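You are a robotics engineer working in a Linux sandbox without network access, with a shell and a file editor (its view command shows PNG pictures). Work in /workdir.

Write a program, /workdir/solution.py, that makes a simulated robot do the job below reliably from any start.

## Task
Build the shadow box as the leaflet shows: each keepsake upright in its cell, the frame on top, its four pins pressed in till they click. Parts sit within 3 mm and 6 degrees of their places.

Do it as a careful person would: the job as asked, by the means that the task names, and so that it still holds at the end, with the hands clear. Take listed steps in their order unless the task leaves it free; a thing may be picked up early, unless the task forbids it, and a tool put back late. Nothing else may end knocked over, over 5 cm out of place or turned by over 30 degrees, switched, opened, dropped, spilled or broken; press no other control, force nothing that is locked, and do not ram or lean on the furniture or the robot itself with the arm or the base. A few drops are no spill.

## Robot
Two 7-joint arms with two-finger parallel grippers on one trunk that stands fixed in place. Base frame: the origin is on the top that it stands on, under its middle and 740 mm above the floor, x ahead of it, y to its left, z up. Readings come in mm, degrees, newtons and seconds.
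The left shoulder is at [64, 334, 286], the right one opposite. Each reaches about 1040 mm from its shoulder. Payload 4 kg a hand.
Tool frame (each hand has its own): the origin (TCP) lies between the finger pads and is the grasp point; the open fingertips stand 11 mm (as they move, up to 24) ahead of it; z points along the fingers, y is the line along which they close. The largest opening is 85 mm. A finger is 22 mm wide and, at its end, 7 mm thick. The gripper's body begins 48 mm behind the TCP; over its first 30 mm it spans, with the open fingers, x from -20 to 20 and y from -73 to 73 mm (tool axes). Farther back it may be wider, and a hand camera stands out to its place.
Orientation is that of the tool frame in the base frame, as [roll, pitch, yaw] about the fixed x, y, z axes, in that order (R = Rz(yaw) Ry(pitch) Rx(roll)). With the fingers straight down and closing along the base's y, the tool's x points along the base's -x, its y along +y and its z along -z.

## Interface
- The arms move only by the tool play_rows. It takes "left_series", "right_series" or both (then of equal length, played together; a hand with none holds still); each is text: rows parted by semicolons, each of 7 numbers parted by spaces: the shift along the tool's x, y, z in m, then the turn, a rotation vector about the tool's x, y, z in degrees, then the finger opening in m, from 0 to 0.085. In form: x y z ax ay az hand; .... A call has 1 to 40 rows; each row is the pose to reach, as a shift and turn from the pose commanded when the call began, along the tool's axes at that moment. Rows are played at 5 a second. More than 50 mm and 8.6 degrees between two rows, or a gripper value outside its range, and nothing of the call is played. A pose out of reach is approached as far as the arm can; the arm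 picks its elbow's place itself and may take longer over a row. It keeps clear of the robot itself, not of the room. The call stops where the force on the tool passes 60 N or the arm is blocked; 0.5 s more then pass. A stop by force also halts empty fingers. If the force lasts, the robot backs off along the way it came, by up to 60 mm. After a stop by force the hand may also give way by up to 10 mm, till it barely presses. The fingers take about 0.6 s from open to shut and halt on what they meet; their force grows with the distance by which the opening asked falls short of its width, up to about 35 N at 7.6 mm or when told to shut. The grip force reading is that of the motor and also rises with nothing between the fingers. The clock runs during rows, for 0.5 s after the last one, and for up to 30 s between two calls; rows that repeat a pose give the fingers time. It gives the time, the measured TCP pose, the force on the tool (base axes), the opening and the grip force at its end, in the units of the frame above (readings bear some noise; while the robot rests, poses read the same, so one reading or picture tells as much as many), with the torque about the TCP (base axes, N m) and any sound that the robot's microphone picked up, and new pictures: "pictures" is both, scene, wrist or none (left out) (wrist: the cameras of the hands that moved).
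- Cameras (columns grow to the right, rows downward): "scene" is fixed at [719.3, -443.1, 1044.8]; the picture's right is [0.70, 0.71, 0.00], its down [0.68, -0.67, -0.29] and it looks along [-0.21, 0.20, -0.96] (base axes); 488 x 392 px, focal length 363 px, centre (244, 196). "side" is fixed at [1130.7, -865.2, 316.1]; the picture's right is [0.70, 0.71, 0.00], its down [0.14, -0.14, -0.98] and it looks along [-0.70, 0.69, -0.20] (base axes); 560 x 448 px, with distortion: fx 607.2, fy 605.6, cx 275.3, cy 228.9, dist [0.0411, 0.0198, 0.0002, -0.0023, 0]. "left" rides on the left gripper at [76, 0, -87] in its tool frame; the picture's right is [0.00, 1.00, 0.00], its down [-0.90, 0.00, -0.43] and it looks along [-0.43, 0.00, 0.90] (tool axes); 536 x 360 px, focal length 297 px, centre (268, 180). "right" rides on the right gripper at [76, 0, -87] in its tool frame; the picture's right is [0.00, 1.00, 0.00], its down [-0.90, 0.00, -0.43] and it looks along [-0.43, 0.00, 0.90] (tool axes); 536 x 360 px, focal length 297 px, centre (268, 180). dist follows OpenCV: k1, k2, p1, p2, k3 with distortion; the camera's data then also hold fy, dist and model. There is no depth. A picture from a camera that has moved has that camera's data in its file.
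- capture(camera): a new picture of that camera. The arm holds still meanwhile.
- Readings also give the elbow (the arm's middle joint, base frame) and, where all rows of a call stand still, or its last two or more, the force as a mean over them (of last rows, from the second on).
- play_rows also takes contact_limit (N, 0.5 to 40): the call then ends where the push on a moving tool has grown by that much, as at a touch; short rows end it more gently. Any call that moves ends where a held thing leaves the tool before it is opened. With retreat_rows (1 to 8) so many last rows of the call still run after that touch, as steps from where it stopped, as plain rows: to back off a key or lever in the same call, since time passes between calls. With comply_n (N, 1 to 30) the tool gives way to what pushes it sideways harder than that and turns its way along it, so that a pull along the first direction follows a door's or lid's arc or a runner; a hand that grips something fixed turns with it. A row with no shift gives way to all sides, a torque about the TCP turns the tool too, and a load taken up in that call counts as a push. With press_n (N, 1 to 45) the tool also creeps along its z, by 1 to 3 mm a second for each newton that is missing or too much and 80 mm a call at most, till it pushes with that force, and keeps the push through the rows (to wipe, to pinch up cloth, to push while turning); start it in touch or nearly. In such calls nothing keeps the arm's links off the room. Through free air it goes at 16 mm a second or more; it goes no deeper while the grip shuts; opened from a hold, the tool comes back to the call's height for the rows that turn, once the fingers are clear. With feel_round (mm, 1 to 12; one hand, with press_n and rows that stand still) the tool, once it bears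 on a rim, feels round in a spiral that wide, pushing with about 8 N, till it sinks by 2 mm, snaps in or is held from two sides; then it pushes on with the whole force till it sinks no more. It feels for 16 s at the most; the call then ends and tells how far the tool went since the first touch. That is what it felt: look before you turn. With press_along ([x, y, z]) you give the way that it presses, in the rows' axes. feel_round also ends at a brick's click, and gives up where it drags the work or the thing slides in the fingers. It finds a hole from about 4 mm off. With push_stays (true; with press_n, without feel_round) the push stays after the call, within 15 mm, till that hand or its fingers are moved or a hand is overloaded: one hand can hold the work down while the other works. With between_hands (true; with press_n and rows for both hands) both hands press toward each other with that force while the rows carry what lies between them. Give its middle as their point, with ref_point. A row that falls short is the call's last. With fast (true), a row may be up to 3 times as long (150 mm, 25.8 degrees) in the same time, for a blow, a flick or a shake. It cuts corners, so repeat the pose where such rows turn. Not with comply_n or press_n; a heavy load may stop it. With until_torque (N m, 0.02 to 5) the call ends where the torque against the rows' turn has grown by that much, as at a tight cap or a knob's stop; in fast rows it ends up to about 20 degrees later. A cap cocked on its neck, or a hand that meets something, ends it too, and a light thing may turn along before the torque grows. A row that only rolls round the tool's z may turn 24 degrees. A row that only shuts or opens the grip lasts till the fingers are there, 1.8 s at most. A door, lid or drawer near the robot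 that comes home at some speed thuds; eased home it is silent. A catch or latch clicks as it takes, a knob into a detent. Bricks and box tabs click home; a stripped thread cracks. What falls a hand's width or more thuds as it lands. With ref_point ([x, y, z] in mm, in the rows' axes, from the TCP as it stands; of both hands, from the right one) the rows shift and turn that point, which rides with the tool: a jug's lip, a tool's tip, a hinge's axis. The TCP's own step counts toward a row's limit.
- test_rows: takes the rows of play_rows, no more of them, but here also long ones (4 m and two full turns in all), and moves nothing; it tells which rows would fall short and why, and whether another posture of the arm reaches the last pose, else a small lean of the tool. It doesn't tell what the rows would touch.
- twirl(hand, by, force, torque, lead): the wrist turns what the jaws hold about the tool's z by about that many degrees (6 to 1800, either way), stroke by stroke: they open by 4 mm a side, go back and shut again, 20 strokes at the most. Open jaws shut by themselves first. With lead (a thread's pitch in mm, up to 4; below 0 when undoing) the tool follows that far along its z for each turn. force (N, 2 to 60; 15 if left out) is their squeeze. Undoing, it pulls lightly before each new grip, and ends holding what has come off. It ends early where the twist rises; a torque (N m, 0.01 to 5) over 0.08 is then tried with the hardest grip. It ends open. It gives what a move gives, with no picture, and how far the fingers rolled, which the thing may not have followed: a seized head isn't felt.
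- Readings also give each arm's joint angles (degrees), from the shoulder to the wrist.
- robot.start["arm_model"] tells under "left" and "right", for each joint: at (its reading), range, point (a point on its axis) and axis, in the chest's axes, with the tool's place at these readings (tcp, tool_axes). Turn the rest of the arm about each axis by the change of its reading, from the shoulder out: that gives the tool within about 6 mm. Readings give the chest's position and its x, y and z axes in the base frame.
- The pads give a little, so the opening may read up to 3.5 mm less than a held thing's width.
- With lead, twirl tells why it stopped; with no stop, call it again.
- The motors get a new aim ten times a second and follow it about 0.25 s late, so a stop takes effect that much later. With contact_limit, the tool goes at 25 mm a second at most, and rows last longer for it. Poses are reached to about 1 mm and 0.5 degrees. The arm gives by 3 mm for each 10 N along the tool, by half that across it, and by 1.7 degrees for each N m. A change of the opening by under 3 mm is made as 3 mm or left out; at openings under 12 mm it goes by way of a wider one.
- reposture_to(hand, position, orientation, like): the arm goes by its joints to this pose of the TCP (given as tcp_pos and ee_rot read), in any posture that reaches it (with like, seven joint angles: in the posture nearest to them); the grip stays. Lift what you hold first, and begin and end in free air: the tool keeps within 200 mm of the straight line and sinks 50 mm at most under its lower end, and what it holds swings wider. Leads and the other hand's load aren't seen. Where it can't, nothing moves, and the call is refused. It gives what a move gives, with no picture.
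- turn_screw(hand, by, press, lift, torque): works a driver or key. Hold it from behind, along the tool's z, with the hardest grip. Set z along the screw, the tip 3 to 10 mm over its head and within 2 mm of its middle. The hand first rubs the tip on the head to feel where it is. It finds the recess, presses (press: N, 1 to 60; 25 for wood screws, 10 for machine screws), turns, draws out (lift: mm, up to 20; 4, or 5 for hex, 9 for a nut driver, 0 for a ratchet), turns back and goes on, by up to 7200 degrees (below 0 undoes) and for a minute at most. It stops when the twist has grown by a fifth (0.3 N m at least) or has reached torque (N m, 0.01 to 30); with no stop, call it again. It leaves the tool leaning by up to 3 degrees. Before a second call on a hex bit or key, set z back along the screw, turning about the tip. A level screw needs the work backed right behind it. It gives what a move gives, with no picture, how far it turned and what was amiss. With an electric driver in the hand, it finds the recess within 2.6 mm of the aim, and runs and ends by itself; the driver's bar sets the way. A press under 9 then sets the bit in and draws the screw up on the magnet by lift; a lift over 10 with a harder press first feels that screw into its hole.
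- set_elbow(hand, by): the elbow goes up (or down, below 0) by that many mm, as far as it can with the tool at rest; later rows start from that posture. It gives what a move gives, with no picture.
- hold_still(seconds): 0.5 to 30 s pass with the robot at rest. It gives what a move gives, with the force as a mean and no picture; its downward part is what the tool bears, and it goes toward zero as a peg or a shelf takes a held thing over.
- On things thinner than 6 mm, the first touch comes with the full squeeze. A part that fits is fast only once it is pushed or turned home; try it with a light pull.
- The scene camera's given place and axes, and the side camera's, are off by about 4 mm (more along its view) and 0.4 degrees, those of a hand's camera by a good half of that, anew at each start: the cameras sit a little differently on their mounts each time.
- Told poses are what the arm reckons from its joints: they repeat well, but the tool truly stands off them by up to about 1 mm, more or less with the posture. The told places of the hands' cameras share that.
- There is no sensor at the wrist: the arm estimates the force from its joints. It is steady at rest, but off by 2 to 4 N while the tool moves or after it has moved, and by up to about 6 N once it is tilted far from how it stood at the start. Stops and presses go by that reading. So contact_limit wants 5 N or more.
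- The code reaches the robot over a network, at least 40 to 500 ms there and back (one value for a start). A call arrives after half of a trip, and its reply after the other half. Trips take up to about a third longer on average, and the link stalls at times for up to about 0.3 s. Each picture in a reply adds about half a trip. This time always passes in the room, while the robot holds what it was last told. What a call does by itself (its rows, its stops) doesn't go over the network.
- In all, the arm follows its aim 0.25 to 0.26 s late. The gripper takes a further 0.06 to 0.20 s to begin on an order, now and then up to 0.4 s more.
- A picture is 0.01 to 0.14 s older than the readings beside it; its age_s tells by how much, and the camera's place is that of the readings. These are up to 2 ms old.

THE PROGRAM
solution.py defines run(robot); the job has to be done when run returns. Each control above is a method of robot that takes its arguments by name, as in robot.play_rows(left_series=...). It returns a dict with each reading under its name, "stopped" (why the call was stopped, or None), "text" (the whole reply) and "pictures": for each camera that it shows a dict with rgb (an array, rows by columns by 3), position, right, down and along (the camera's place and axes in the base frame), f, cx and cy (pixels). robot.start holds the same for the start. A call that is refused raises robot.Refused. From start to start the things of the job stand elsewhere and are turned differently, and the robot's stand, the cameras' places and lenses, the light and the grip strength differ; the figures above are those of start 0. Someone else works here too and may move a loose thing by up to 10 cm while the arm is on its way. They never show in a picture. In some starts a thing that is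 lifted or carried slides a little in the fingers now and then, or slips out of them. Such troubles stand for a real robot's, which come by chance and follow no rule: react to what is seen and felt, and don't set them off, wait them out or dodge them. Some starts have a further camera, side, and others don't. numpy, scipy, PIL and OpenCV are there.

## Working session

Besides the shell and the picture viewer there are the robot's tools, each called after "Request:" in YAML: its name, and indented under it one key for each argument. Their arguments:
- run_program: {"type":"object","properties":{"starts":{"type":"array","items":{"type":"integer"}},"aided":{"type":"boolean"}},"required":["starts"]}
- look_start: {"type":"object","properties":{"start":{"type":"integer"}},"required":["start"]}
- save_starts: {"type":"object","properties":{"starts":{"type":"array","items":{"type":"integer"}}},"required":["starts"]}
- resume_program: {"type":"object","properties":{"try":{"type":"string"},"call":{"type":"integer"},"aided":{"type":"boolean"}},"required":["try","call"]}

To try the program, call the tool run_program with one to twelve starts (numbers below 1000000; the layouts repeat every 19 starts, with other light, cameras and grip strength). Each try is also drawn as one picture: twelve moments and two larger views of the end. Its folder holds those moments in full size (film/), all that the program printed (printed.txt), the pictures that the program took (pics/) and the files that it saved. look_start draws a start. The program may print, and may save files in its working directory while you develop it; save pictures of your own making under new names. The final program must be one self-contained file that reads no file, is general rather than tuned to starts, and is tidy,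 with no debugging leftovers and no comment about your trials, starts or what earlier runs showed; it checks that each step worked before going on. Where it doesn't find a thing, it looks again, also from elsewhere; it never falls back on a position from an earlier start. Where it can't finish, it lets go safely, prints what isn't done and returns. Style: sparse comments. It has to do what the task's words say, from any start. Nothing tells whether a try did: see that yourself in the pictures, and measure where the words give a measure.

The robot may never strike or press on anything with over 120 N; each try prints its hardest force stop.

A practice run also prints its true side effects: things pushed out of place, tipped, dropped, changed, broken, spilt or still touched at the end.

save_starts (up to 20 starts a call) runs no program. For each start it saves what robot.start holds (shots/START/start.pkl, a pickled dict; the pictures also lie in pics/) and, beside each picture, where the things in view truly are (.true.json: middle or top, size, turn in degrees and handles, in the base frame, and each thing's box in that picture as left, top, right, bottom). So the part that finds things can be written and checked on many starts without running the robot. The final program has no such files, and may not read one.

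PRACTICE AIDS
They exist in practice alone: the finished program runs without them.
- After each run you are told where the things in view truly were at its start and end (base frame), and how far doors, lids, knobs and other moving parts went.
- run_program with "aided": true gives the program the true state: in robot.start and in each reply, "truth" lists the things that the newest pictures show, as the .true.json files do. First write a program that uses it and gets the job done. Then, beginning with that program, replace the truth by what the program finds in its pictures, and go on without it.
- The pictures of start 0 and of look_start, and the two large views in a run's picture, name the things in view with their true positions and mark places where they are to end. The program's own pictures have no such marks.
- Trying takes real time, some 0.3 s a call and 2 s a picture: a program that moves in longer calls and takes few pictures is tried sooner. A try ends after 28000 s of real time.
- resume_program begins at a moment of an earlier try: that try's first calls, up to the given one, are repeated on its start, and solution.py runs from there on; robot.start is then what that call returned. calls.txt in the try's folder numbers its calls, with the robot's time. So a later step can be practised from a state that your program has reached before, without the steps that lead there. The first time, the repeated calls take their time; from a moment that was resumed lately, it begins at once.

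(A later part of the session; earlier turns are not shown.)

```bash
cd /workdir; python3 -c "
import cv2,numpy as np
ims=[cv2.imread(f'shots/{i}/pics/000_left.png') for i in range(19)]
g=ims[:9]
cv2.imwrite('v/left0.png',np.vstack([np.hstack(g[0:3]),np.hstack(g[3:6]),np.hstack(g[6:9])]))
g=[cv2.imread(f'shots/{i}/pics/000_side.png') for i in range(6)]
cv2.imwrite('v/side0.png',np.vstack([np.hstack(g[0:3]),np.hstack(g[3:6])]))
"
```

```text
(no output)
```

View /workdir/v/left0.png

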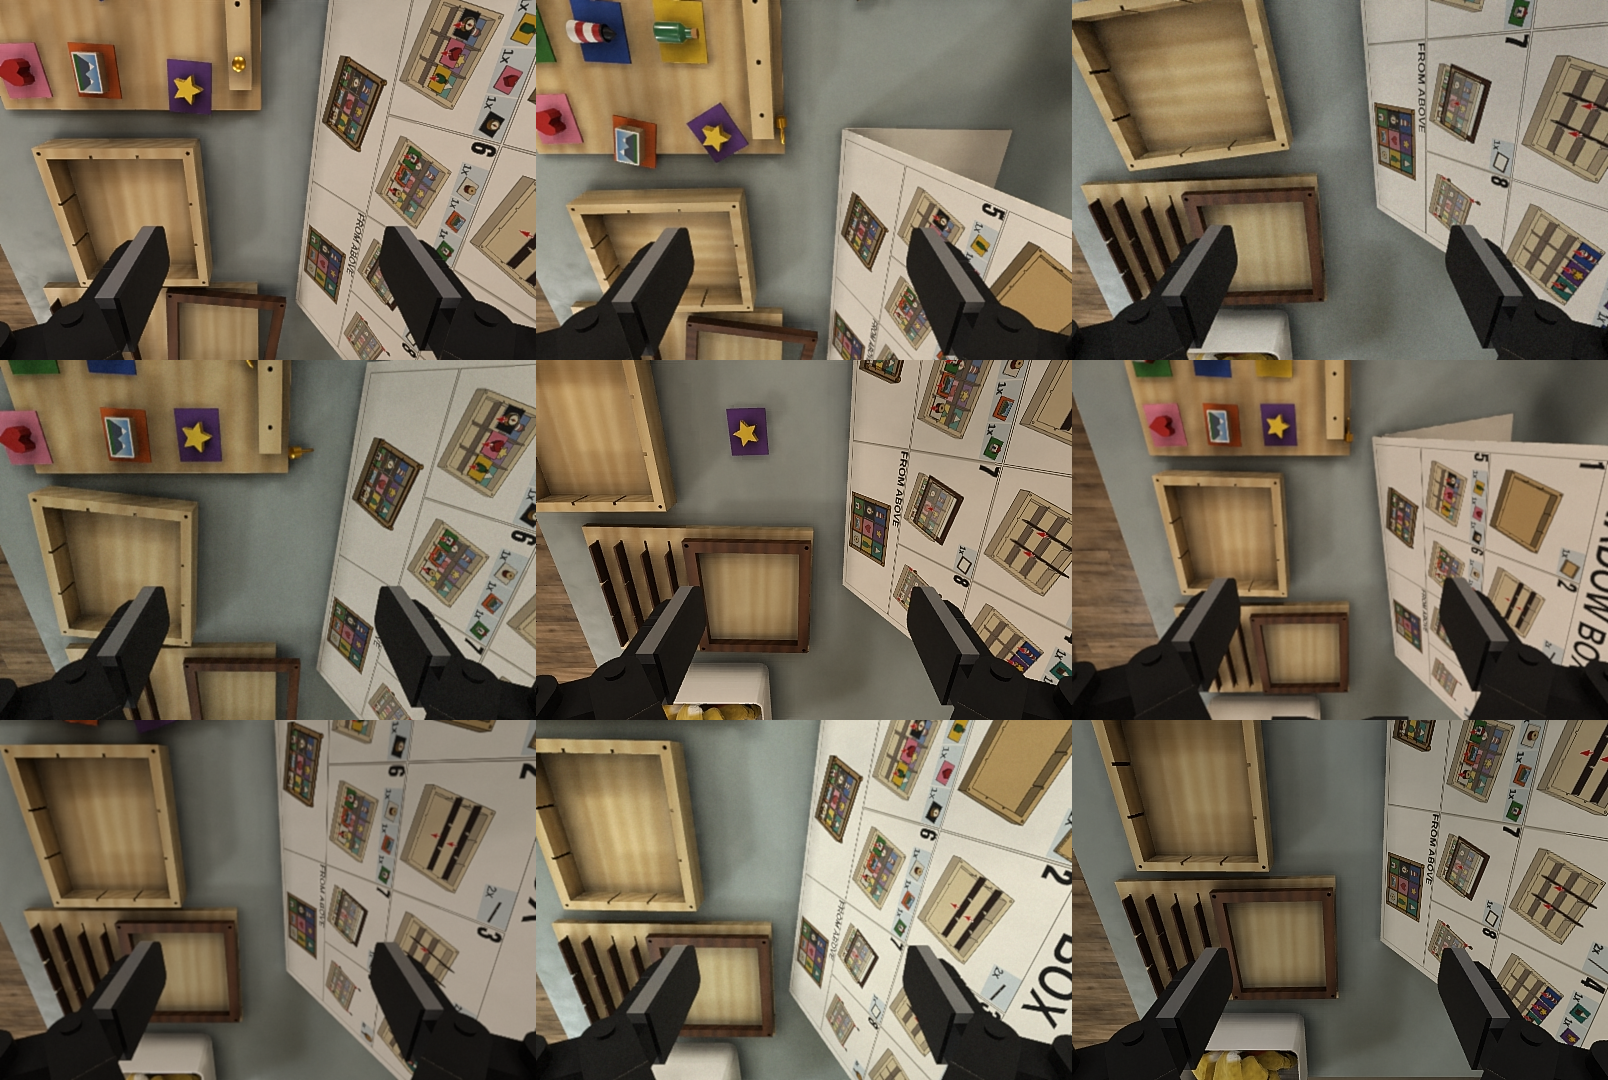

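View /workdir/v/side0.png

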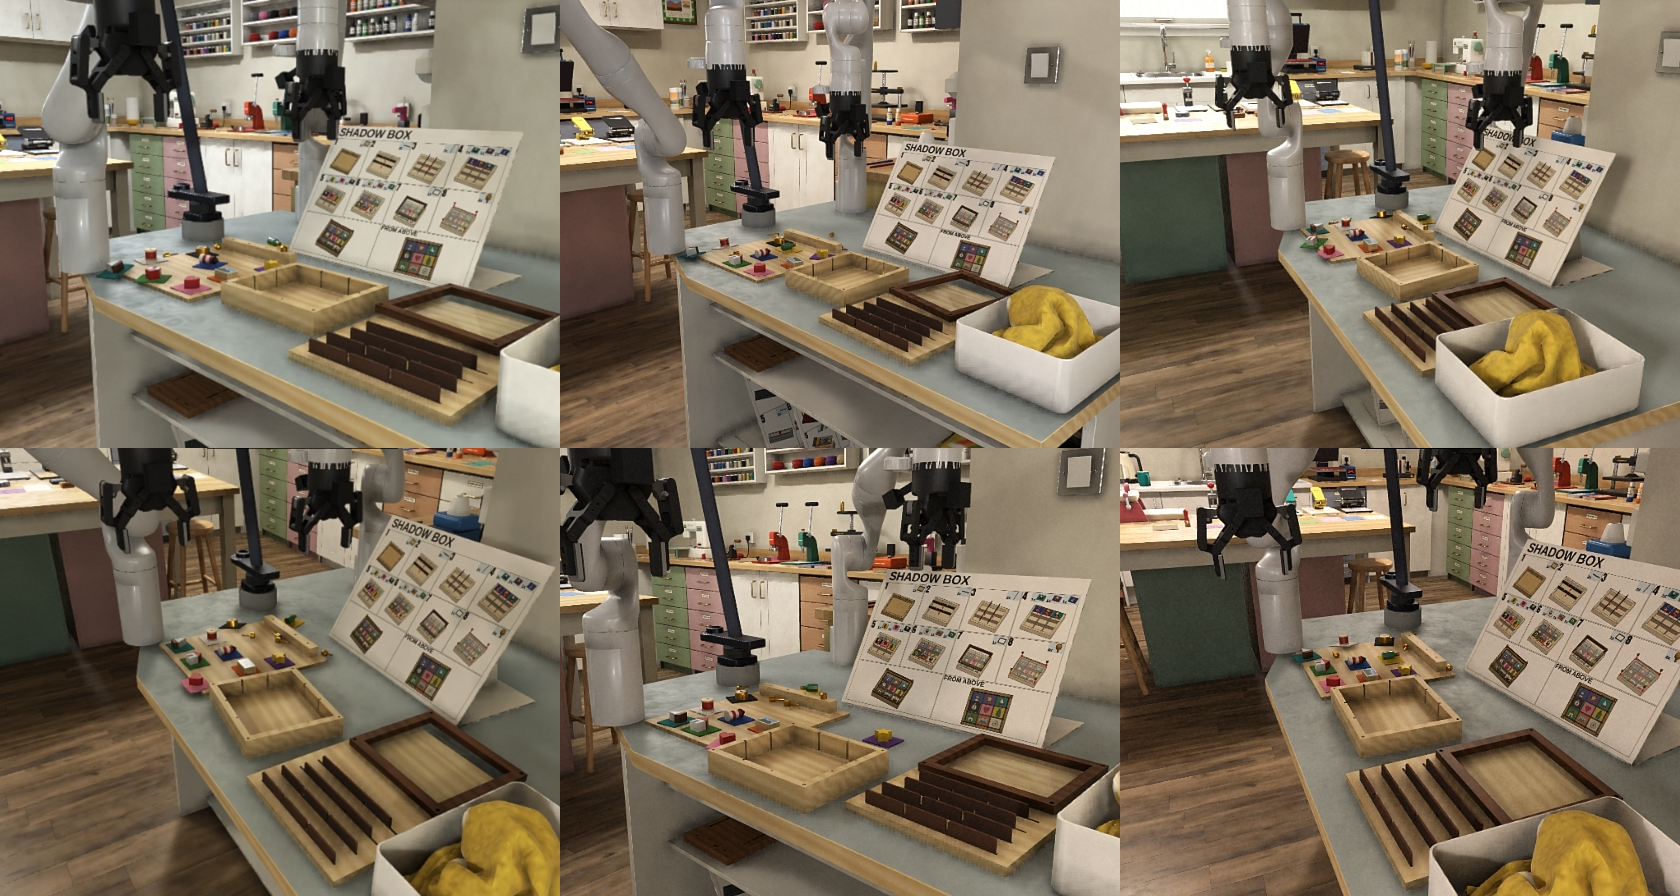

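```bash
cd /workdir; cat > base.py <<'E'
import numpy as np, cv2, pickle, os
from scipy.spatial.transform import Rotation as Rot

def rotz(d): return Rot.from_euler('z', d, degrees=True).as_matrix()
def rotv(v): return Rot.from_rotvec(np.asarray(v,float), degrees=True).as_matrix()
DOWN = np.diag([-1., 1., -1.])
def down(yaw, lean=0.):
    return rotz(yaw) @ DOWN @ rotv([0, lean, 0])

class Arm:
    def __init__(s, robot, side):
        s.robot, s.side = robot, side
        s.take(robot.start); s.grip = min(85., s.width)
    def take(s, r):
        s.r = r
        s.p = np.array(r[s.side+'_tcp_pos'], float)
        s.R = Rot.from_euler('xyz', r[s.side+'_ee_rot'], degrees=True).as_matrix()
        s.width = r[s.side+'_grip_width']; s.force = np.array(r[s.side+'_force'])
        s.q = np.array(r[s.side+'_joint angles'])
    def rows(s, way, step=40., turn=8.):
        out=[]; p0,R0=s.p,s.R
        for p,R,g in way:
            p=np.asarray(p,float)
            rv=Rot.from_matrix(R0.T@R).as_rotvec(degrees=True)
            n=max(1,int(np.ceil(max(np.linalg.norm(p-p0)/step,np.linalg.norm(rv)/turn))))
            for k in range(1,n+1):
                out.append((p0+(p-p0)*k/n,R0@rotv(rv*k/n),g))
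            p0,R0=p,R
        return out
    def text(s, rows, p0, R0):
        return '; '.join(' '.join('%.5f'%v for v in [*(R0.T@(p-p0)/1000),*Rot.from_matrix(R0.T@R).as_rotvec(degrees=True),g/1000]) for p,R,g in rows)
    def go(s, p=None, R=None, g=None, step=40., turn=8., **kw):
        p=s.p if p is None else p; R=s.R if R is None else R; g=s.grip if g is None else g
        return s.path([(p,R,g)],step,turn,**kw)
    def path(s, way, step=40., turn=8., **kw):
        rows=s.rows(way,step,turn); p0,R0=s.p,s.R
        while rows:
            part,rows=rows[:40],rows[40:]
            k=dict(kw)
            if rows: k.pop('pictures',None)
            r=s.robot.play_rows(**{s.side+'_series':s.text(part,p0,R0)},**k)
            p0,R0,s.grip=part[-1]
            s.take(r)
            if r['stopped']: break
        return r
    def test(s, p, R):
        return s.robot.test_rows(**{s.side+'_series':s.text(s.rows([(p,R,s.grip)],100,20),s.p,s.R)})
E
cat > solution.py <<'E'
import sys; sys.path.insert(0,'/workdir')
from base import *
def run(robot):
    print(os.getcwd(), os.listdir('.'), [a for a in dir(robot) if not a.startswith('_')])
    L,R=Arm(robot,'left'),Arm(robot,'right')
    r=L.go([330,150,420]); print(r['text'])
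    r=L.go([300,330,380]); print(r['text'])
    r=R.go([480,-200,260],down(90),pictures='both'); print(r['text'])
    print(R.test([480,-100,200],down(90,-30)))
    for x,y,z in ((480,-100,220),(380,-20,190),(480,-20,190),(580,-20,190),(580,-60,110),(480,-60,110),(380,-60,110)):
        r=R.go([x,y,z],down(90,-40),pictures='wrist'); print(r['stopped'],R.p,R.q)
    print(r['text'])
E
```

```text
(no output)
```

Request:
run_program:
  starts: [0]

```text
start 0: the program ran to its end; ended at 17 s after 11 calls; force stops 0; side effects: none; picture: runs/002_start0/film.png
truly, at the start (base frame, mm): keepsake case middle [508.0, -192.0, 18.0], turned 0.0 degrees; lighthouse tile middle [239.0, -167.0, 19.0], turned -72.0 degrees; star tile middle [349.0, -108.0, 17.0], turned -5.0 degrees; boat tile middle [150.0, -320.0, 17.0], turned 105.0 degrees; compass tile middle [163.0, -128.0, 17.0], turned -1.0 degrees; heart tile middle [333.0, -282.0, 18.0], turned 2.0 degrees; bottle tile middle [196.0, 47.0, 10.0], turned -98.0 degrees; house tile middle [242.0, -296.0, 18.0], turned -141.0 degrees; photo tile middle [333.0, -205.0, 17.0], turned -3.0 degrees; spool tile middle [130.0, -228.0, 20.0], turned -99.0 degrees; long divider middle [746.0, -340.0, 17.0], turned 0.0 degrees; short divider middle [746.0, -274.0, 17.0], turned 0.0 degrees; long divider middle [746.0, -307.0, 17.0], turned 0.0 degrees; short divider middle [746.0, -241.0, 17.0], turned 0.0 degrees; glazed frame middle [737.0, -95.0, 20.0], turned -7.0 degrees; corner pin middle [142.0, -74.0, 15.0], turned 168.0 degrees
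truly, at the end (base frame, mm): keepsake case middle [508.0, -192.0, 18.0], turned 0.0 degrees; lighthouse tile middle [239.0, -167.0, 19.0], turned -72.0 degrees; star tile middle [349.0, -108.0, 17.0], turned -5.0 degrees; boat tile middle [150.0, -320.0, 17.0], turned 105.0 degrees; compass tile middle [163.0, -128.0, 17.0], turned -1.0 degrees; heart tile middle [333.0, -282.0, 18.0], turned 2.0 degrees; bottle tile middle [196.0, 47.0, 10.0], turned -98.0 degrees; house tile middle [242.0, -296.0, 18.0], turned -141.0 degrees; photo tile middle [333.0, -205.0, 17.0], turned -3.0 degrees; spool tile middle [130.0, -228.0, 20.0], turned -99.0 degrees; long divider middle [746.0, -340.0, 17.0], turned 0.0 degrees; short divider middle [746.0, -274.0, 17.0], turned 0.0 degrees; long divider middle [746.0, -307.0, 17.0], turned 0.0 degrees; short divider middle [746.0, -241.0, 17.0], turned 0.0 degrees; glazed frame middle [737.0, -95.0, 20.0], turned -7.0 degrees; corner pin middle [142.0, -74.0, 15.0], turned 168.0 degrees
.0, 698.9]
right_tcp_pos: [423.8, -434.7, 299.8]
right_ee_rot: [180.0, 0.0, -180.0]
right_force: [0.8, 0.1, 0.3]
right_moment: [-0.03, 0.13, 0.0]
right_grip_width: 85.3
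right_grip_force: 0.0
right_joint angles: [41.7, 25.4, 84.3, 97.7, -25.6, 80.6, -133.5]
right_elbow: [206.1, -215.0, 663.1]
left joints allow a turn about the tool's z of: [0.0, -360.0]
chest position: [0.1, 0.0, 286.0]
chest axes: [[1.0, 0.0001, 0.0], [-0.0001, 1.0, 0.0], [0.0, 0.0, 1.0]]
time: 6.8
left_tcp_pos: [300.0, 330.0, 380.5]
left_ee_rot: [-180.0, 0.0, 180.0]
left_force: [-0.6, -0.4, -0.4]
left_moment: [0.05, -0.15, 0.0]
left_grip_width: 85.3
left_grip_force: 0.0
left_joint angles: [19.8, -11.1, 15.4, 102.4, 3.0, 88.3, 175.3]
left_elbow: [-13.1, 362.0, 698.9]
right_tcp_pos: [480.1, -199.8, 260.5]
right_ee_rot: [180.0, -0.1, -89.7]
right_force: [0.9, 1.2, 0.3]
right_moment: [0.12, 0.13, 0.11]
right_grip_width: 85.3
right_grip_force: 0.0
right_joint angles: [53.0, 25.9, 53.6, 91.7, -21.4, 73.4, -85.7]
right_elbow: [179.9, -183.9, 661.9]
right joints allow a turn about the tool's z of: [130.0, -290.0]
chest position: [0.1, 0.0, 286.0]
chest axes: [[1.0, 0.0, 0.0], [0.0, 1.0, 0.0], [0.0, 0.0, 1.0]]
{'stopped': None, 'text': 'every row is in reach', 'every row is in reach': '', 'pictures': {}}
None [ 480.9 -100.1  219.7] [ 30.4  29.2  37.7 106.1 -62.4  71.5 -52.7]
None [379.5 -19.3 190.2] [ 45.3  22.8  34.  123.4 -72.   54.7 -50.7]
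None [480.4 -20.6 189.9] [ 37.3  33.1  33.4 105.4 -68.7  63.9 -56.1]
None [580.2 -20.6 190.6] [ 31.4  43.6  34.3  85.1 -68.6  72.8 -62.9]
None [579.4 -58.8 109.6] [ 25.7  49.7  30.8  90.5 -73.1  68.9 -49.8]
None [480.3 -60.6 110.3] [ 30.8  41.   31.  110.8 -75.8  61.8 -40. ]
None [380.1 -60.  109.6] [ 34.2  34.3  29.8 129.6 -83.7  56.1 -26.7]
time: 17.2
left_tcp_pos: [300.0, 330.0, 380.5]
left_ee_rot: [-180.0, 0.0, 180.0]
left_force: [-0.7, -0.2, -0.3]
left_moment: [0.03, -0.16, 0.0]
left_grip_width: 85.3
left_grip_force: 0.1
left_joint angles: [19.8, -11.1, 15.4, 102.4, 2.9, 88.3, 175.3]
left_elbow: [-13.1, 362.0, 698.9]
right_tcp_pos: [380.1, -60.0, 109.6]
right_ee_rot: [-179.8, 40.2, -90.0]
right_force: [0.9, 0.4, -0.5]
right_moment: [0.05, 0.06, 0.2]
right_grip_width: 85.3
right_grip_force: 0.1
right_joint angles: [34.2, 34.3, 29.8, 129.6, -83.7, 56.1, -26.7]
right_elbow: [262.1, -199.9, 631.9]
right joints allow a turn about the tool's z of: [140.0, -200.0]
chest position: [0.1, 0.0, 286.0]
chest axes: [[1.0, 0.0, 0.0], [0.0, 1.0, 0.0], [0.0, 0.0, 1.0]]
```

```bash
cd /workdir; ls -R runs/002_start0 | head -70; head -3 runs/002_start0/printed.txt; cat runs/002_start0/calls.txt | cut -c1-200; cat > mont.py <<'E'
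import sys,cv2,numpy as np
def mont(files,out,cols=3,scale=1.0,label=True):
    ims=[cv2.imread(f) if isinstance(f,str) else f for f in files]
    ims=[cv2.resize(i,None,fx=scale,fy=scale,interpolation=cv2.INTER_CUBIC if scale>1 else cv2.INTER_AREA) for i in ims]
    h=max(i.shape[0] for i in ims); w=max(i.shape[1] for i in ims)
    rows=(len(ims)+cols-1)//cols
    o=np.zeros((rows*h,cols*w,3),np.uint8)
    for k,i in enumerate(ims):
        if label and isinstance(files[k],str): cv2.putText(i,files[k].split('/')[-1][:-4],(3,12),0,0.4,(0,255,255),1)
        o[k//cols*h:k//cols*h+i.shape[0],k%cols*w:k%cols*w+i.shape[1]]=i
    cv2.imwrite(out,o)
if __name__=='__main__':
    mont(sys.argv[4:],sys.argv[1],int(sys.argv[2]),float(sys.argv[3]))
E
python3 mont.py v/a.png 3 1 $(ls runs/002_start0/pics/*right.png)
```

```text
runs/002_start0:
calls.txt
film
film.png
pics
printed.txt
solution.py

runs/002_start0/film:
00_0s.png
01_0s.png
02_7s.png
03_7s.png
04_7s.png
05_7s.png
06_13s.png
07_13s.png
08_13s.png
09_13s.png
10_17s.png
11_17s.png

runs/002_start0/pics:
000_left.json
000_left.png
000_right.json
000_right.png
000_scene.json
000_scene.png
000_side.json
000_side.png
003_right.json
003_right.png
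003_scene.json
003_scene.png
005_right.json
005_right.png
006_right.json
006_right.png
007_right.json
007_right.png
008_right.json
008_right.png
010_right.json
010_right.png
011_right.json
011_right.png
012_right.json
012_right.png
/workdir/runs/002_start0 ['.link', 'solution.py', 'printed.txt', 'pics'] ['Refused', 'start']
time: 2.1
left_tcp_pos: [330.0, 150.8, 419.4]
1 2.1 s play_rows
2 3.9 s play_rows
3 6.8 s play_rows
4 7.0 s test_rows
5 8.8 s play_rows
6 10.4 s play_rows
7 11.6 s play_rows
8 12.8 s play_rows
9 14.0 s play_rows
10 16.0 s play_rows
11 17.2 s play_rows
```

View /workdir/v/a.png

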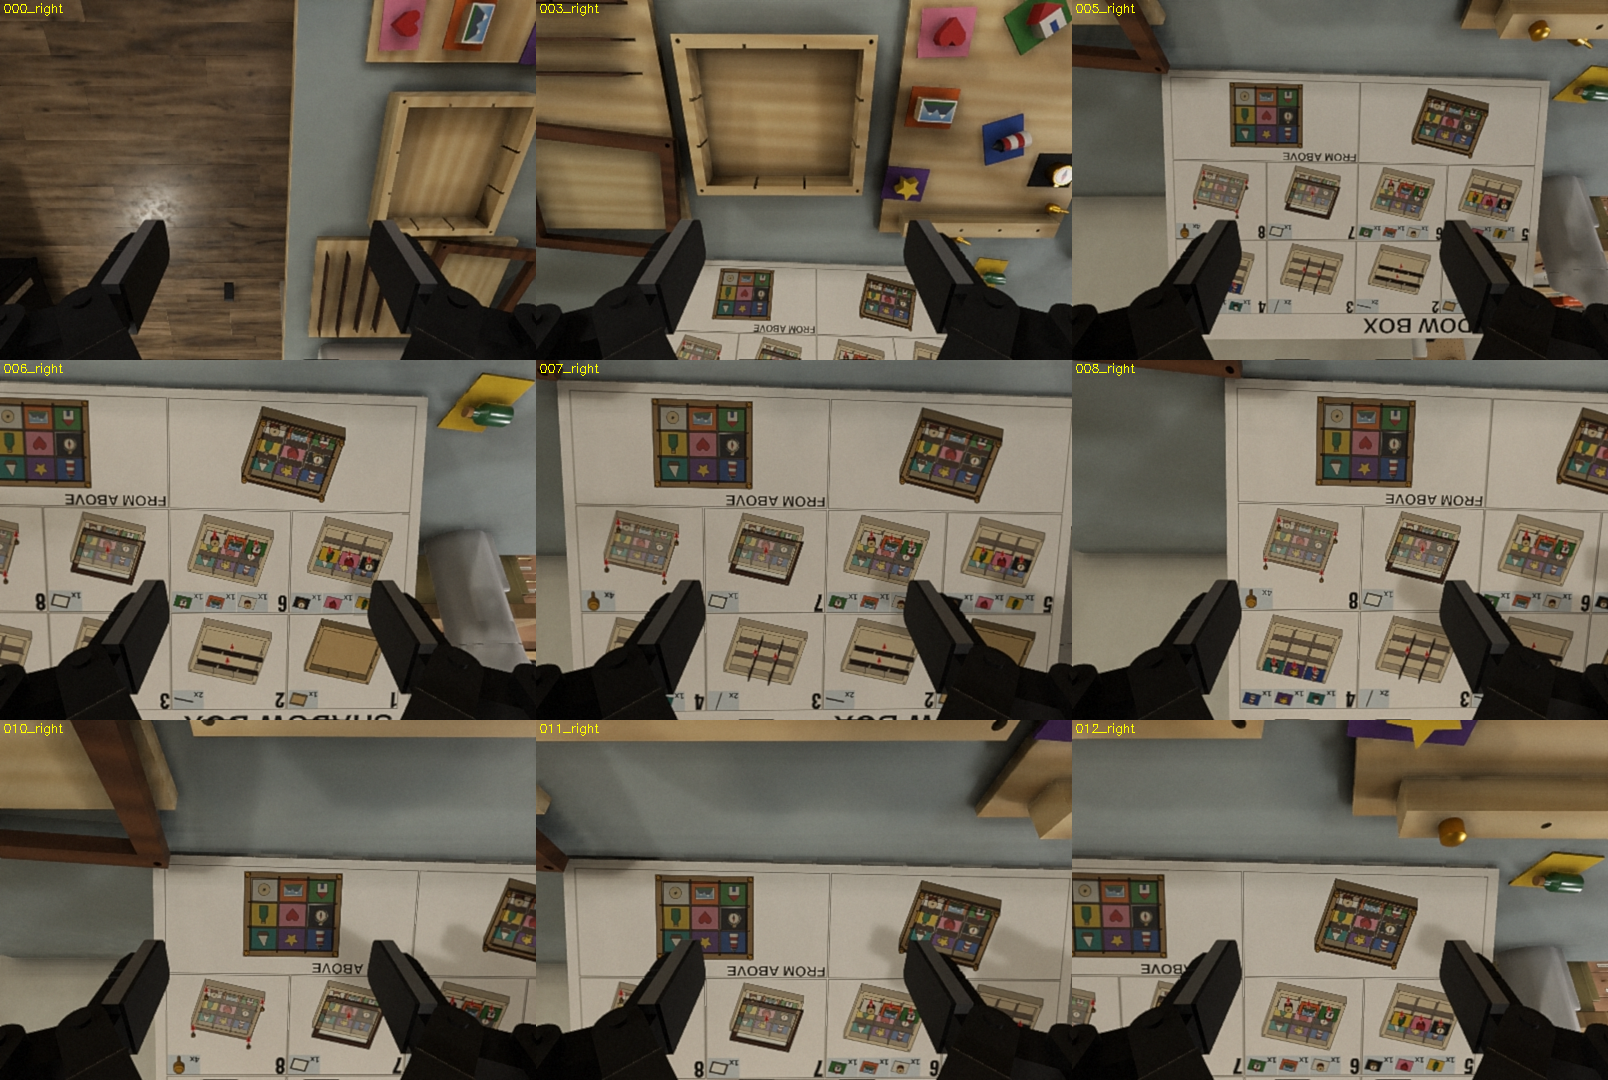

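```bash
cd /workdir; python3 -c "
import cv2,numpy as np
from mont import mont
a=cv2.imread('runs/002_start0/pics/008_right.png')[::-1,::-1]
b=cv2.imread('runs/002_start0/pics/006_right.png')[::-1,::-1]
c=cv2.imread('runs/002_start0/pics/010_right.png')[::-1,::-1]
A=cv2.resize(a[0:340,120:390].copy(),None,fx=3,fy=3,interpolation=cv2.INTER_CUBIC)
B=cv2.resize(b[0:340,110:400].copy(),None,fx=3,fy=3,interpolation=cv2.INTER_CUBIC)
cv2.imwrite('v/a.png',np.hstack([B,A]))
cv2.imwrite('v/b.png',cv2.resize(c[105:215,185:305].copy(),None,fx=7,fy=7,interpolation=cv2.INTER_CUBIC))
"
```

```text
(no output)
```

View /workdir/v/a.png

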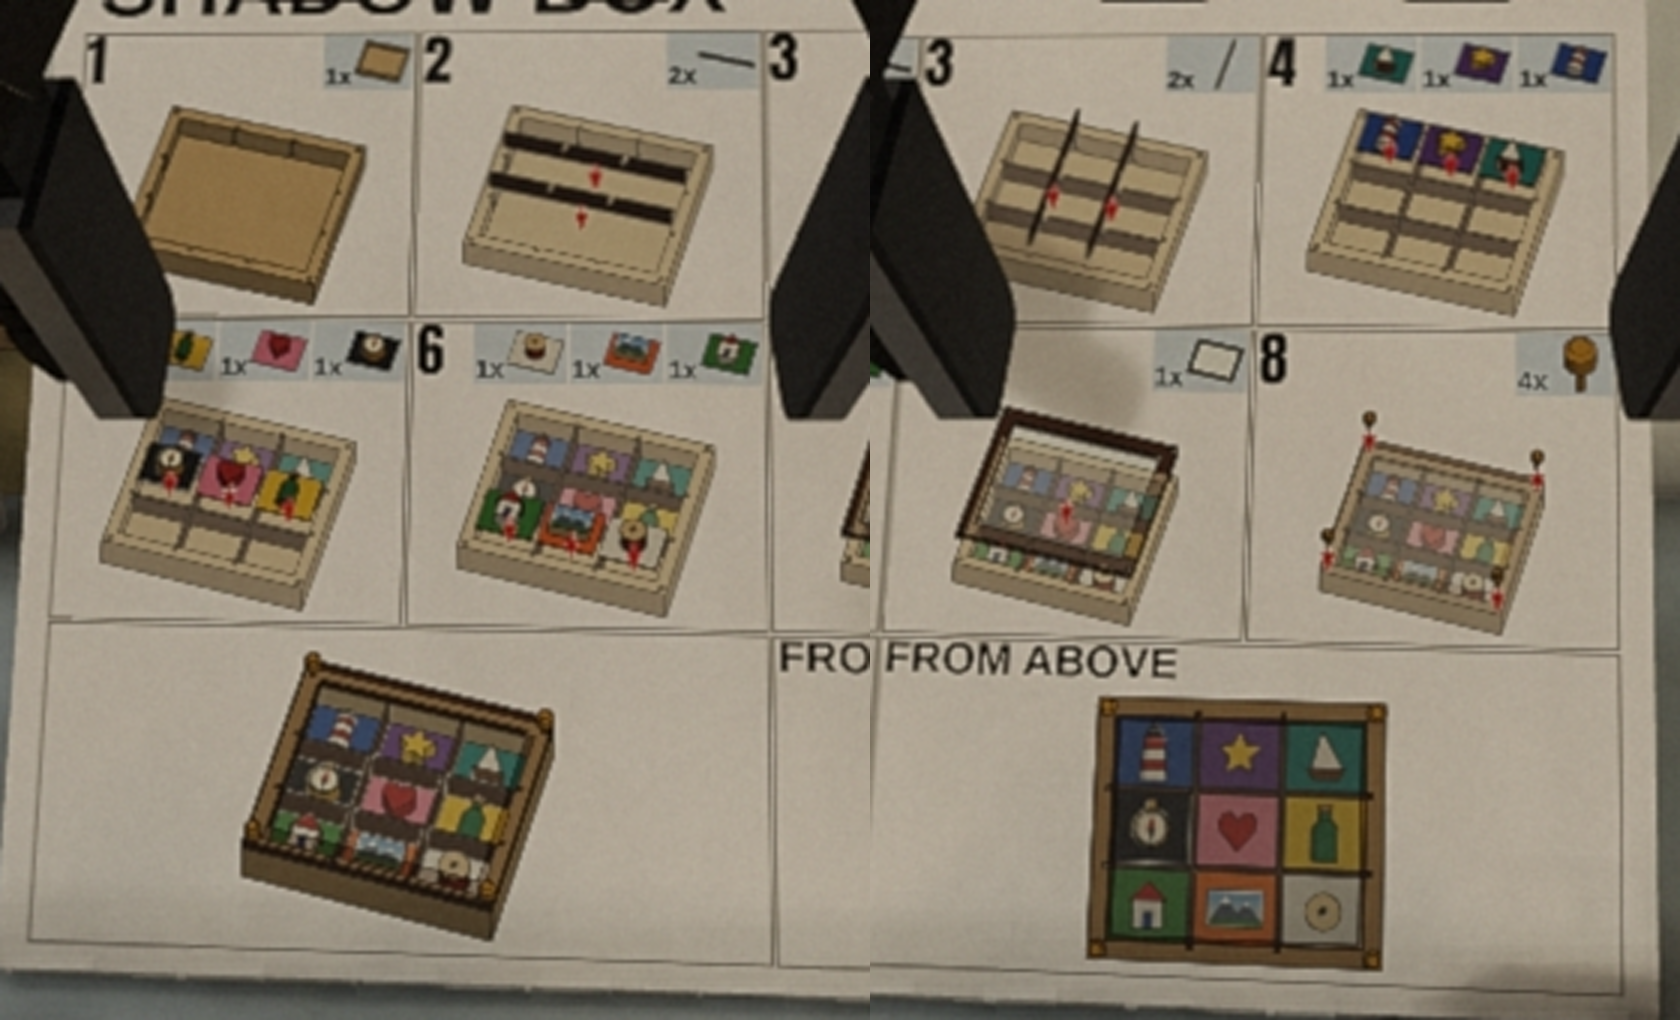

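View /workdir/v/b.png

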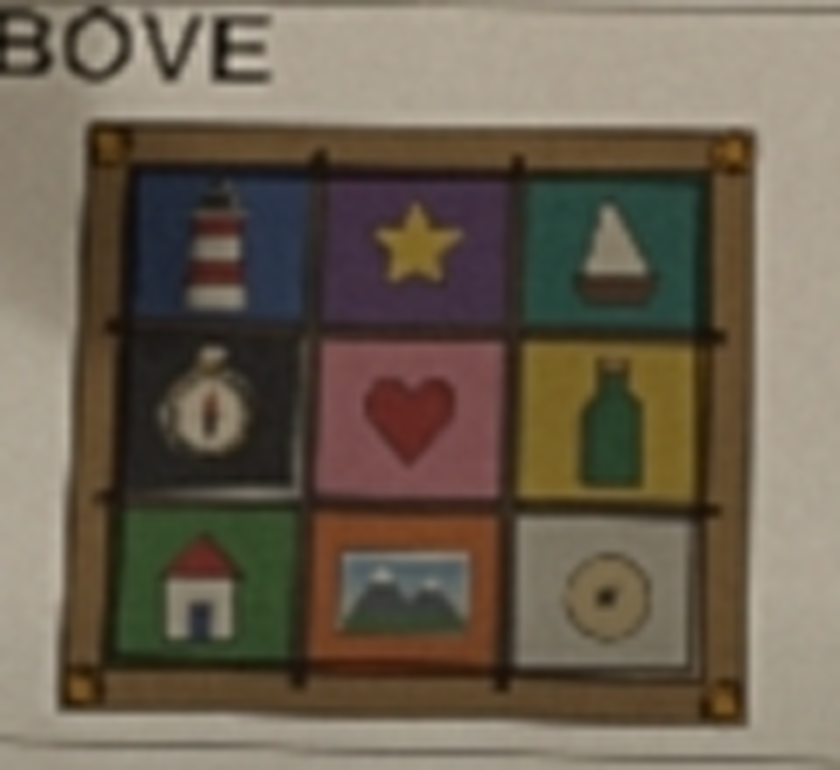

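Request:
look_start:
  start: 1

```text
time: 0.0
left_tcp_pos: [376.4, -10.9, 247.1]
left_ee_rot: [-180.0, 0.0, 180.0]
left_force: [0.0, 0.0, 0.0]
left_moment: [0.0, 0.0, 0.0]
left_grip_width: 85.3
left_grip_force: 0.0
left_joint angles: [44.5, 24.2, -3.6, 86.9, 1.6, 69.0, 131.6]
left_elbow: [187.0, 213.0, 670.1]
right_tcp_pos: [407.6, -360.4, 304.5]
right_ee_rot: [-180.0, 0.1, 179.9]
right_force: [0.0, 0.0, 0.0]
right_moment: [0.0, 0.0, 0.0]
right_grip_width: 85.3
right_grip_force: 0.1
right_joint angles: [113.1, -40.2, 76.2, 101.8, 38.8, 89.6, 138.8]
right_elbow: [174.1, -571.0, 610.8]
chest position: [0.1, -0.1, 285.9]
chest axes: [[1.0, -0.0002, 0.0], [0.0002, 1.0, 0.0], [0.0, 0.0, 1.0]]
pictures: runs/003_start1/pics/000_scene.png, runs/003_start1/pics/000_right.png, runs/003_start1/pics/000_left.png, runs/003_start1/pics/000_side.png
```

```bash
cd /workdir; cat > lf.py <<'E'
import cv2,numpy as np,pickle
from mont import mont
def proj(c,P):
    d=np.asarray(P,float)-c['position']; z=d@c['along']
    return np.stack([c['cx']+c['f']*(d@c['right'])/z,c['cy']+c['f']*(d@c['down'])/z],-1)
out=[]
for i in range(19):
    s=pickle.load(open(f'shots/{i}/start.pkl','rb'))
    c=s['pictures'].get('side',s['pictures']['scene'])
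    u,v=proj(c,[590,30,45]).astype(int)
    im=cv2.copyMakeBorder(c['rgb'][...,::-1],100,100,100,100,0)
    out.append(cv2.resize(im[v+100-50:v+100+50,u+100-60:u+100+60],None,fx=3,fy=3,interpolation=cv2.INTER_CUBIC))
mont(out,'v/a.png',5)
E
python3 lf.py; python3 mont.py v/b.png 2 1.5 runs/003_start1/pics/000_scene.png runs/003_start1/pics/000_right.png
```

```text
(no output)
```

View /workdir/v/a.png

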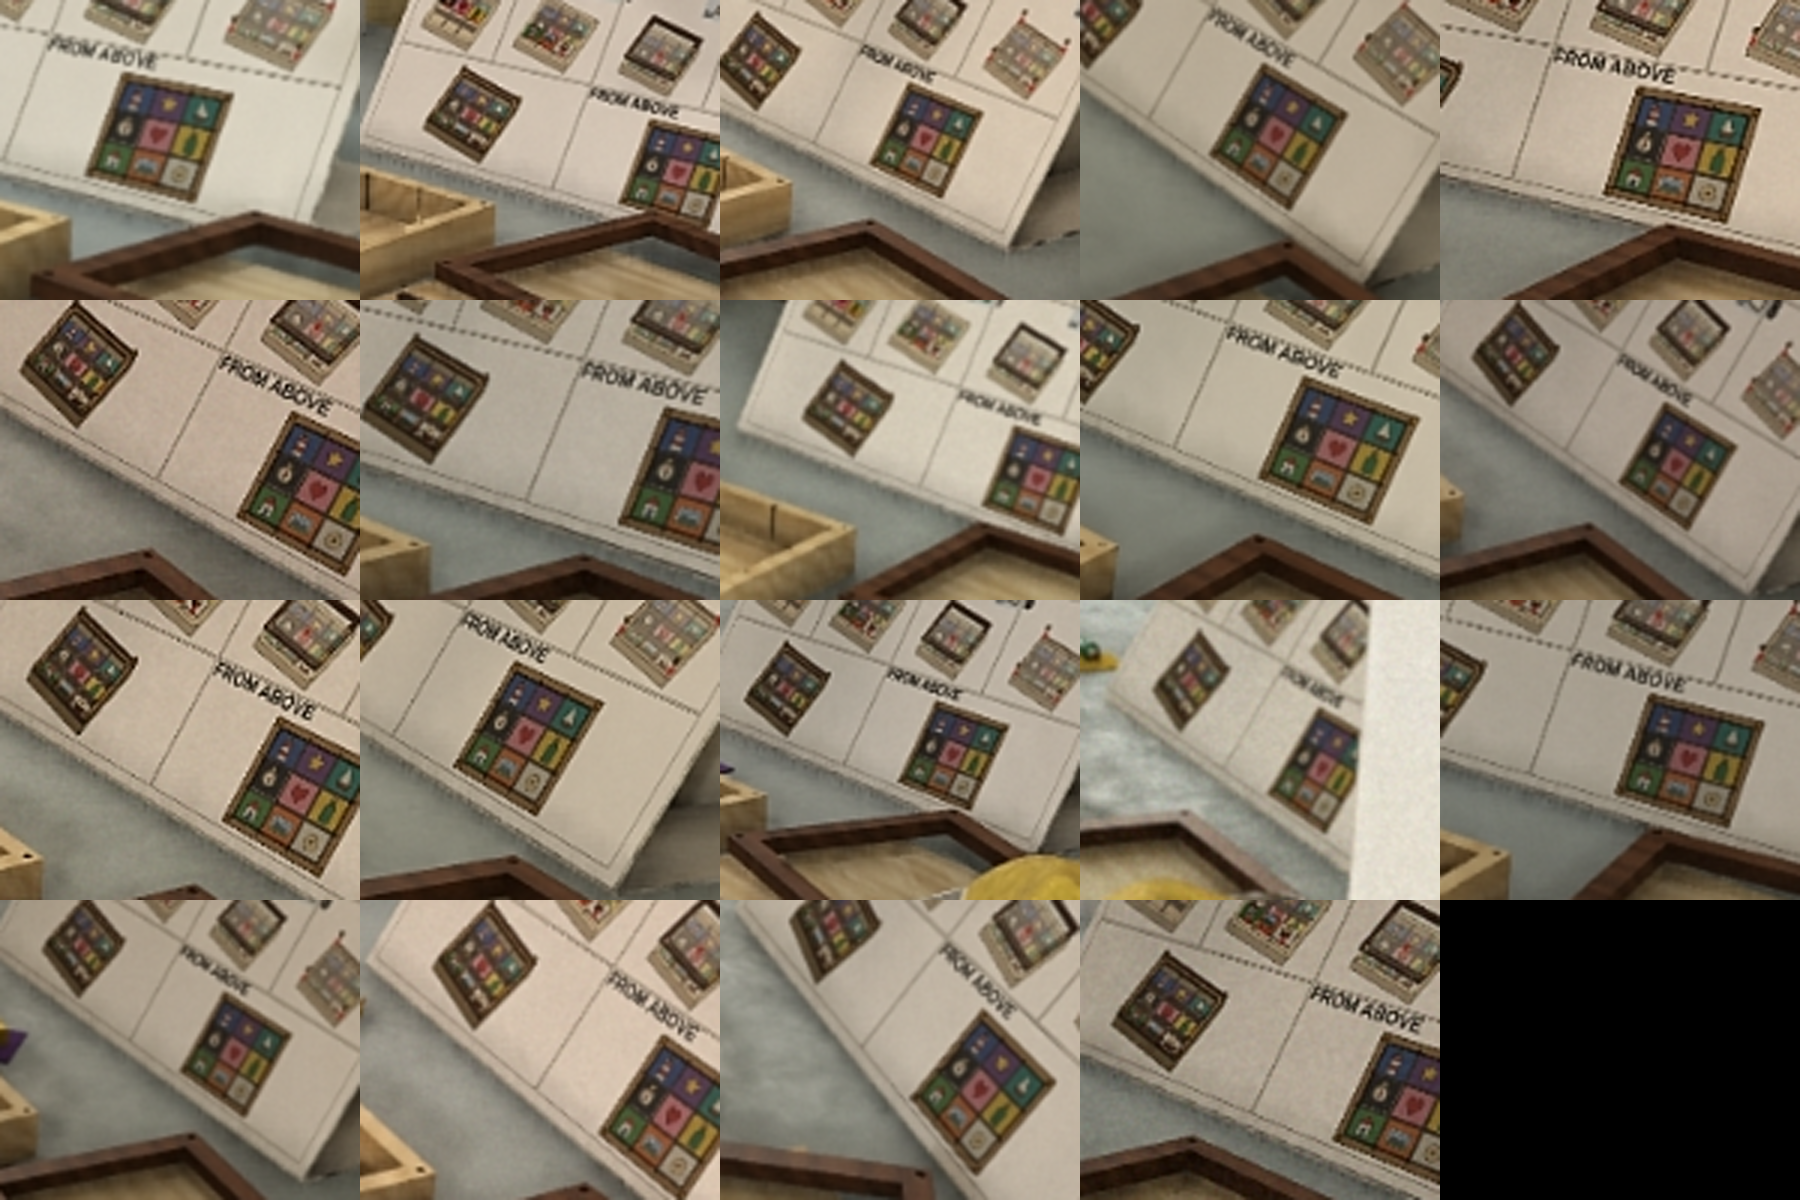

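View /workdir/v/b.png

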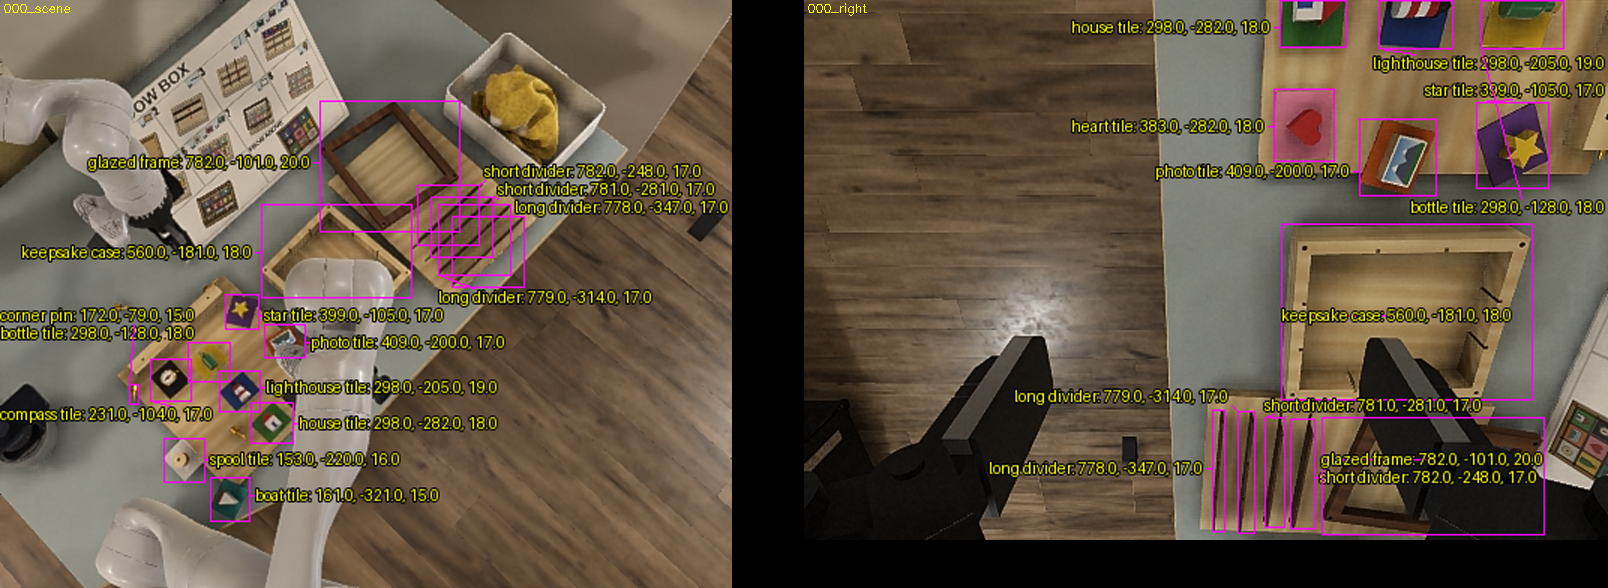

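```bash
cd /workdir; cat >> base.py <<'E'

CAM_P=np.array([76.,0,-87]); _a=np.radians(25.5)
CAM_R=np.array([[0,1,0],[-np.cos(_a),0,-np.sin(_a)],[-np.sin(_a),0,np.cos(_a)]]).T
def aim(point,dist,R,v=130):
    d=CAM_R@np.array([0,(v-180)/297.,1.]); d/=np.linalg.norm(d)
    return np.asarray(point,float)-R@(CAM_P+d*dist)
def proj(c,P):
    d=np.asarray(P,float)-c['position']; z=d@c['along']
    return np.stack([c['cx']+c['f']*(d@c['right'])/z,c['cy']+c['f']*(d@c['down'])/z],-1)
E
cat > solution.py <<'E'
import sys; sys.path.insert(0,'/workdir')
from base import *
def run(robot):
    L,R=Arm(robot,'left'),Arm(robot,'right')
    r=L.go([330,150,420]); r=L.go([300,330,380])
    log=[]
    def look(A,name,pt,dist,yaw,lean,v=130):
        Rr=down(yaw,lean); p=aim(pt,dist,Rr,v)
        r=A.go(p,Rr,pictures='wrist'); print(name,r['stopped'],np.round(p),A.p,A.q)
        log.append((name,r))
    look(R,'case',[508,-192,36],230,0,10)
    look(R,'case',[508,-192,36],230,90,10)
    look(R,'groove',[420,-192,36],150,90,0)
    look(R,'groove',[508,-120,25],150,90,0,150)
    look(R,'groove',[590,-192,25],150,0,0,150)
    look(R,'frame',[660,-150,27],160,0,0,150)
    look(R,'frame',[700,-100,27],230,0,0,150)
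    look(R,'div',[720,-290,27],200,0,0,150)
    look(R,'div',[720,-300,20],190,70,-10,150)
    R.go([450,-300,250],down(0))
    for n,pt in (('star',[349,-108,17]),('photo',[333,-205,17]),('heart',[333,-282,18])):
        look(R,n,pt,170,90,15)
    R.go([350,-500,300],down(0))
    L.go([330,150,420]); L.go([250,-100,350])
    for n,pt in (('compass',[163,-128,17]),('light',[239,-167,17]),('house',[242,-296,18]),('boat',[150,-320,18]),('spool',[130,-228,18]),('pin',[142,-74,15]),('bottle',[196,47,10]),('holder',[260,-55,15])):
        look(L,n,pt,170,-90,15)
    pickle.dump(log,open('log.pkl','wb'))
E
```

```text
(no output)
```

Request:
run_program:
  starts: [0]

```text
start 0: the program ran to its end; ended at 50 s after 26 calls; force stops 0; side effects: none; picture: runs/004_start0/film.png
truly, at the start (base frame, mm): keepsake case middle [508.0, -192.0, 18.0], turned 0.0 degrees; lighthouse tile middle [239.0, -167.0, 19.0], turned -72.0 degrees; star tile middle [349.0, -108.0, 17.0], turned -5.0 degrees; boat tile middle [150.0, -320.0, 17.0], turned 105.0 degrees; compass tile middle [163.0, -128.0, 17.0], turned -1.0 degrees; heart tile middle [333.0, -282.0, 18.0], turned 2.0 degrees; bottle tile middle [196.0, 47.0, 10.0], turned -98.0 degrees; house tile middle [242.0, -296.0, 18.0], turned -141.0 degrees; photo tile middle [333.0, -205.0, 17.0], turned -3.0 degrees; spool tile middle [130.0, -228.0, 20.0], turned -99.0 degrees; long divider middle [746.0, -340.0, 17.0], turned 0.0 degrees; short divider middle [746.0, -274.0, 17.0], turned 0.0 degrees; long divider middle [746.0, -307.0, 17.0], turned 0.0 degrees; short divider middle [746.0, -241.0, 17.0], turned 0.0 degrees; glazed frame middle [737.0, -95.0, 20.0], turned -7.0 degrees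; corner pin middle [142.0, -74.0, 15.0], turned 168.0 degrees
truly, at the end (base frame, mm): keepsake case middle [508.0, -192.0, 18.0], turned 0.0 degrees; lighthouse tile middle [239.0, -167.0, 19.0], turned -72.0 degrees; star tile middle [349.0, -108.0, 17.0], turned -5.0 degrees; boat tile middle [150.0, -320.0, 17.0], turned 105.0 degrees; compass tile middle [163.0, -128.0, 17.0], turned -1.0 degrees; heart tile middle [333.0, -282.0, 18.0], turned 2.0 degrees; bottle tile middle [196.0, 47.0, 10.0], turned -98.0 degrees; house tile middle [242.0, -296.0, 18.0], turned -141.0 degrees; photo tile middle [333.0, -205.0, 17.0], turned -3.0 degrees; spool tile middle [130.0, -228.0, 20.0], turned -99.0 degrees; long divider middle [746.0, -340.0, 17.0], turned 0.0 degrees; short divider middle [746.0, -274.0, 17.0], turned 0.0 degrees; long divider middle [746.0, -307.0, 17.0], turned 0.0 degrees; short divider middle [746.0, -241.0, 17.0], turned 0.0 degrees; glazed frame middle [737.0, -95.0, 20.0], turned -7.0 degrees; corner pin middle [142.0, -74.0, 15.0], turned 168.0 degrees
case None [ 544. -192.  166.] [ 544.2 -193.   166.2] [  45.3   53.3   66.1   77.   -44.9   89.  -160.9]
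case None [ 508. -156.  166.] [ 508.2 -155.3  165.3] [ 57.1  41.8  52.5  88.8 -24.2  67.2 -91.7]
groove None [ 420. -157.   93.] [ 419.8 -157.9   93.2] [ 56.8  35.1  45.1 114.3 -35.   44.8 -81. ]
groove None [508. -95.  79.] [508.  -94.5  78.8] [ 53.4  47.   43.5  93.  -37.3  55.5 -87. ]
groove None [ 615. -192.   79.] [ 615.1 -191.8   78.2] [  42.1   60.    60.4   77.9  -52.8   72.  -158.7]
frame None [ 682. -150.   91.] [ 681.8 -150.9   91.3] [  36.8   65.7   59.2   55.7  -52.3   80.9 -171.2]
frame None [ 698. -100.  156.] [ 694.6 -107.7  145.4] [  38.1   77.4  100.8   40.9  -89.7  106.6 -175.3]
div None [ 728. -290.  128.] [ 728.5 -289.1  127.7] [  23.3   77.5   96.2   43.7  -85.9  103.6 -158.5]
div None [ 719. -304.  113.] [ 718.5 -305.6  113. ] [ 23.3  77.4  93.5  57.  -91.  101.9 -77. ]
star None [349. -60.  83.] [349.  -59.   83.7] [ 94.2  69.5  87.7 104.5 -55.4  81.2 -83.3]
photo None [ 333. -157.   83.] [ 333.1 -157.7   82.8] [ 91.9  65.7  90.4 120.9 -55.   71.9 -66.8]
heart None [ 333. -234.   84.] [ 332.2 -233.7   84.7] [ 85.   62.6  92.  129.4 -54.9  64.8 -53. ]
compass None [ 163. -176.   83.] [ 238.7 -109.9  315.4] [ 57.1  25.8 -16.8  72.8   6.5  84.5 118.7]
light None [ 239. -215.   83.] [ 238.2 -110.6  315.8] [ 57.2  25.8 -16.8  72.8   6.5  84.6 118.5]
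house None [ 242. -344.   84.] [ 238.3 -110.6  315.6] [ 57.2  25.8 -16.8  72.8   6.5  84.6 118.5]
boat None [ 150. -368.   84.] [ 238.3 -110.6  315.7] [ 57.2  25.8 -16.8  72.8   6.5  84.6 118.5]
spool None [ 130. -276.   84.] [ 238.2 -110.6  315.7] [ 57.2  25.8 -16.8  72.8   6.5  84.6 118.5]
pin None [ 142. -122.   81.] [ 228.5 -111.7  292. ] [ 80.2  26.1  19.1  76.4  -9.   82.3 138.3]
bottle None [196.  -1.  76.] [196.4  -0.8  76.8] [ 53.   39.3 -27.4 106.8  24.9  55.4 175.6]
holder None [ 260. -103.   81.] [ 260.5 -102.7   80.7] [ 48.1  53.4 -39.   80.9  34.9  73.7 175.7]
```

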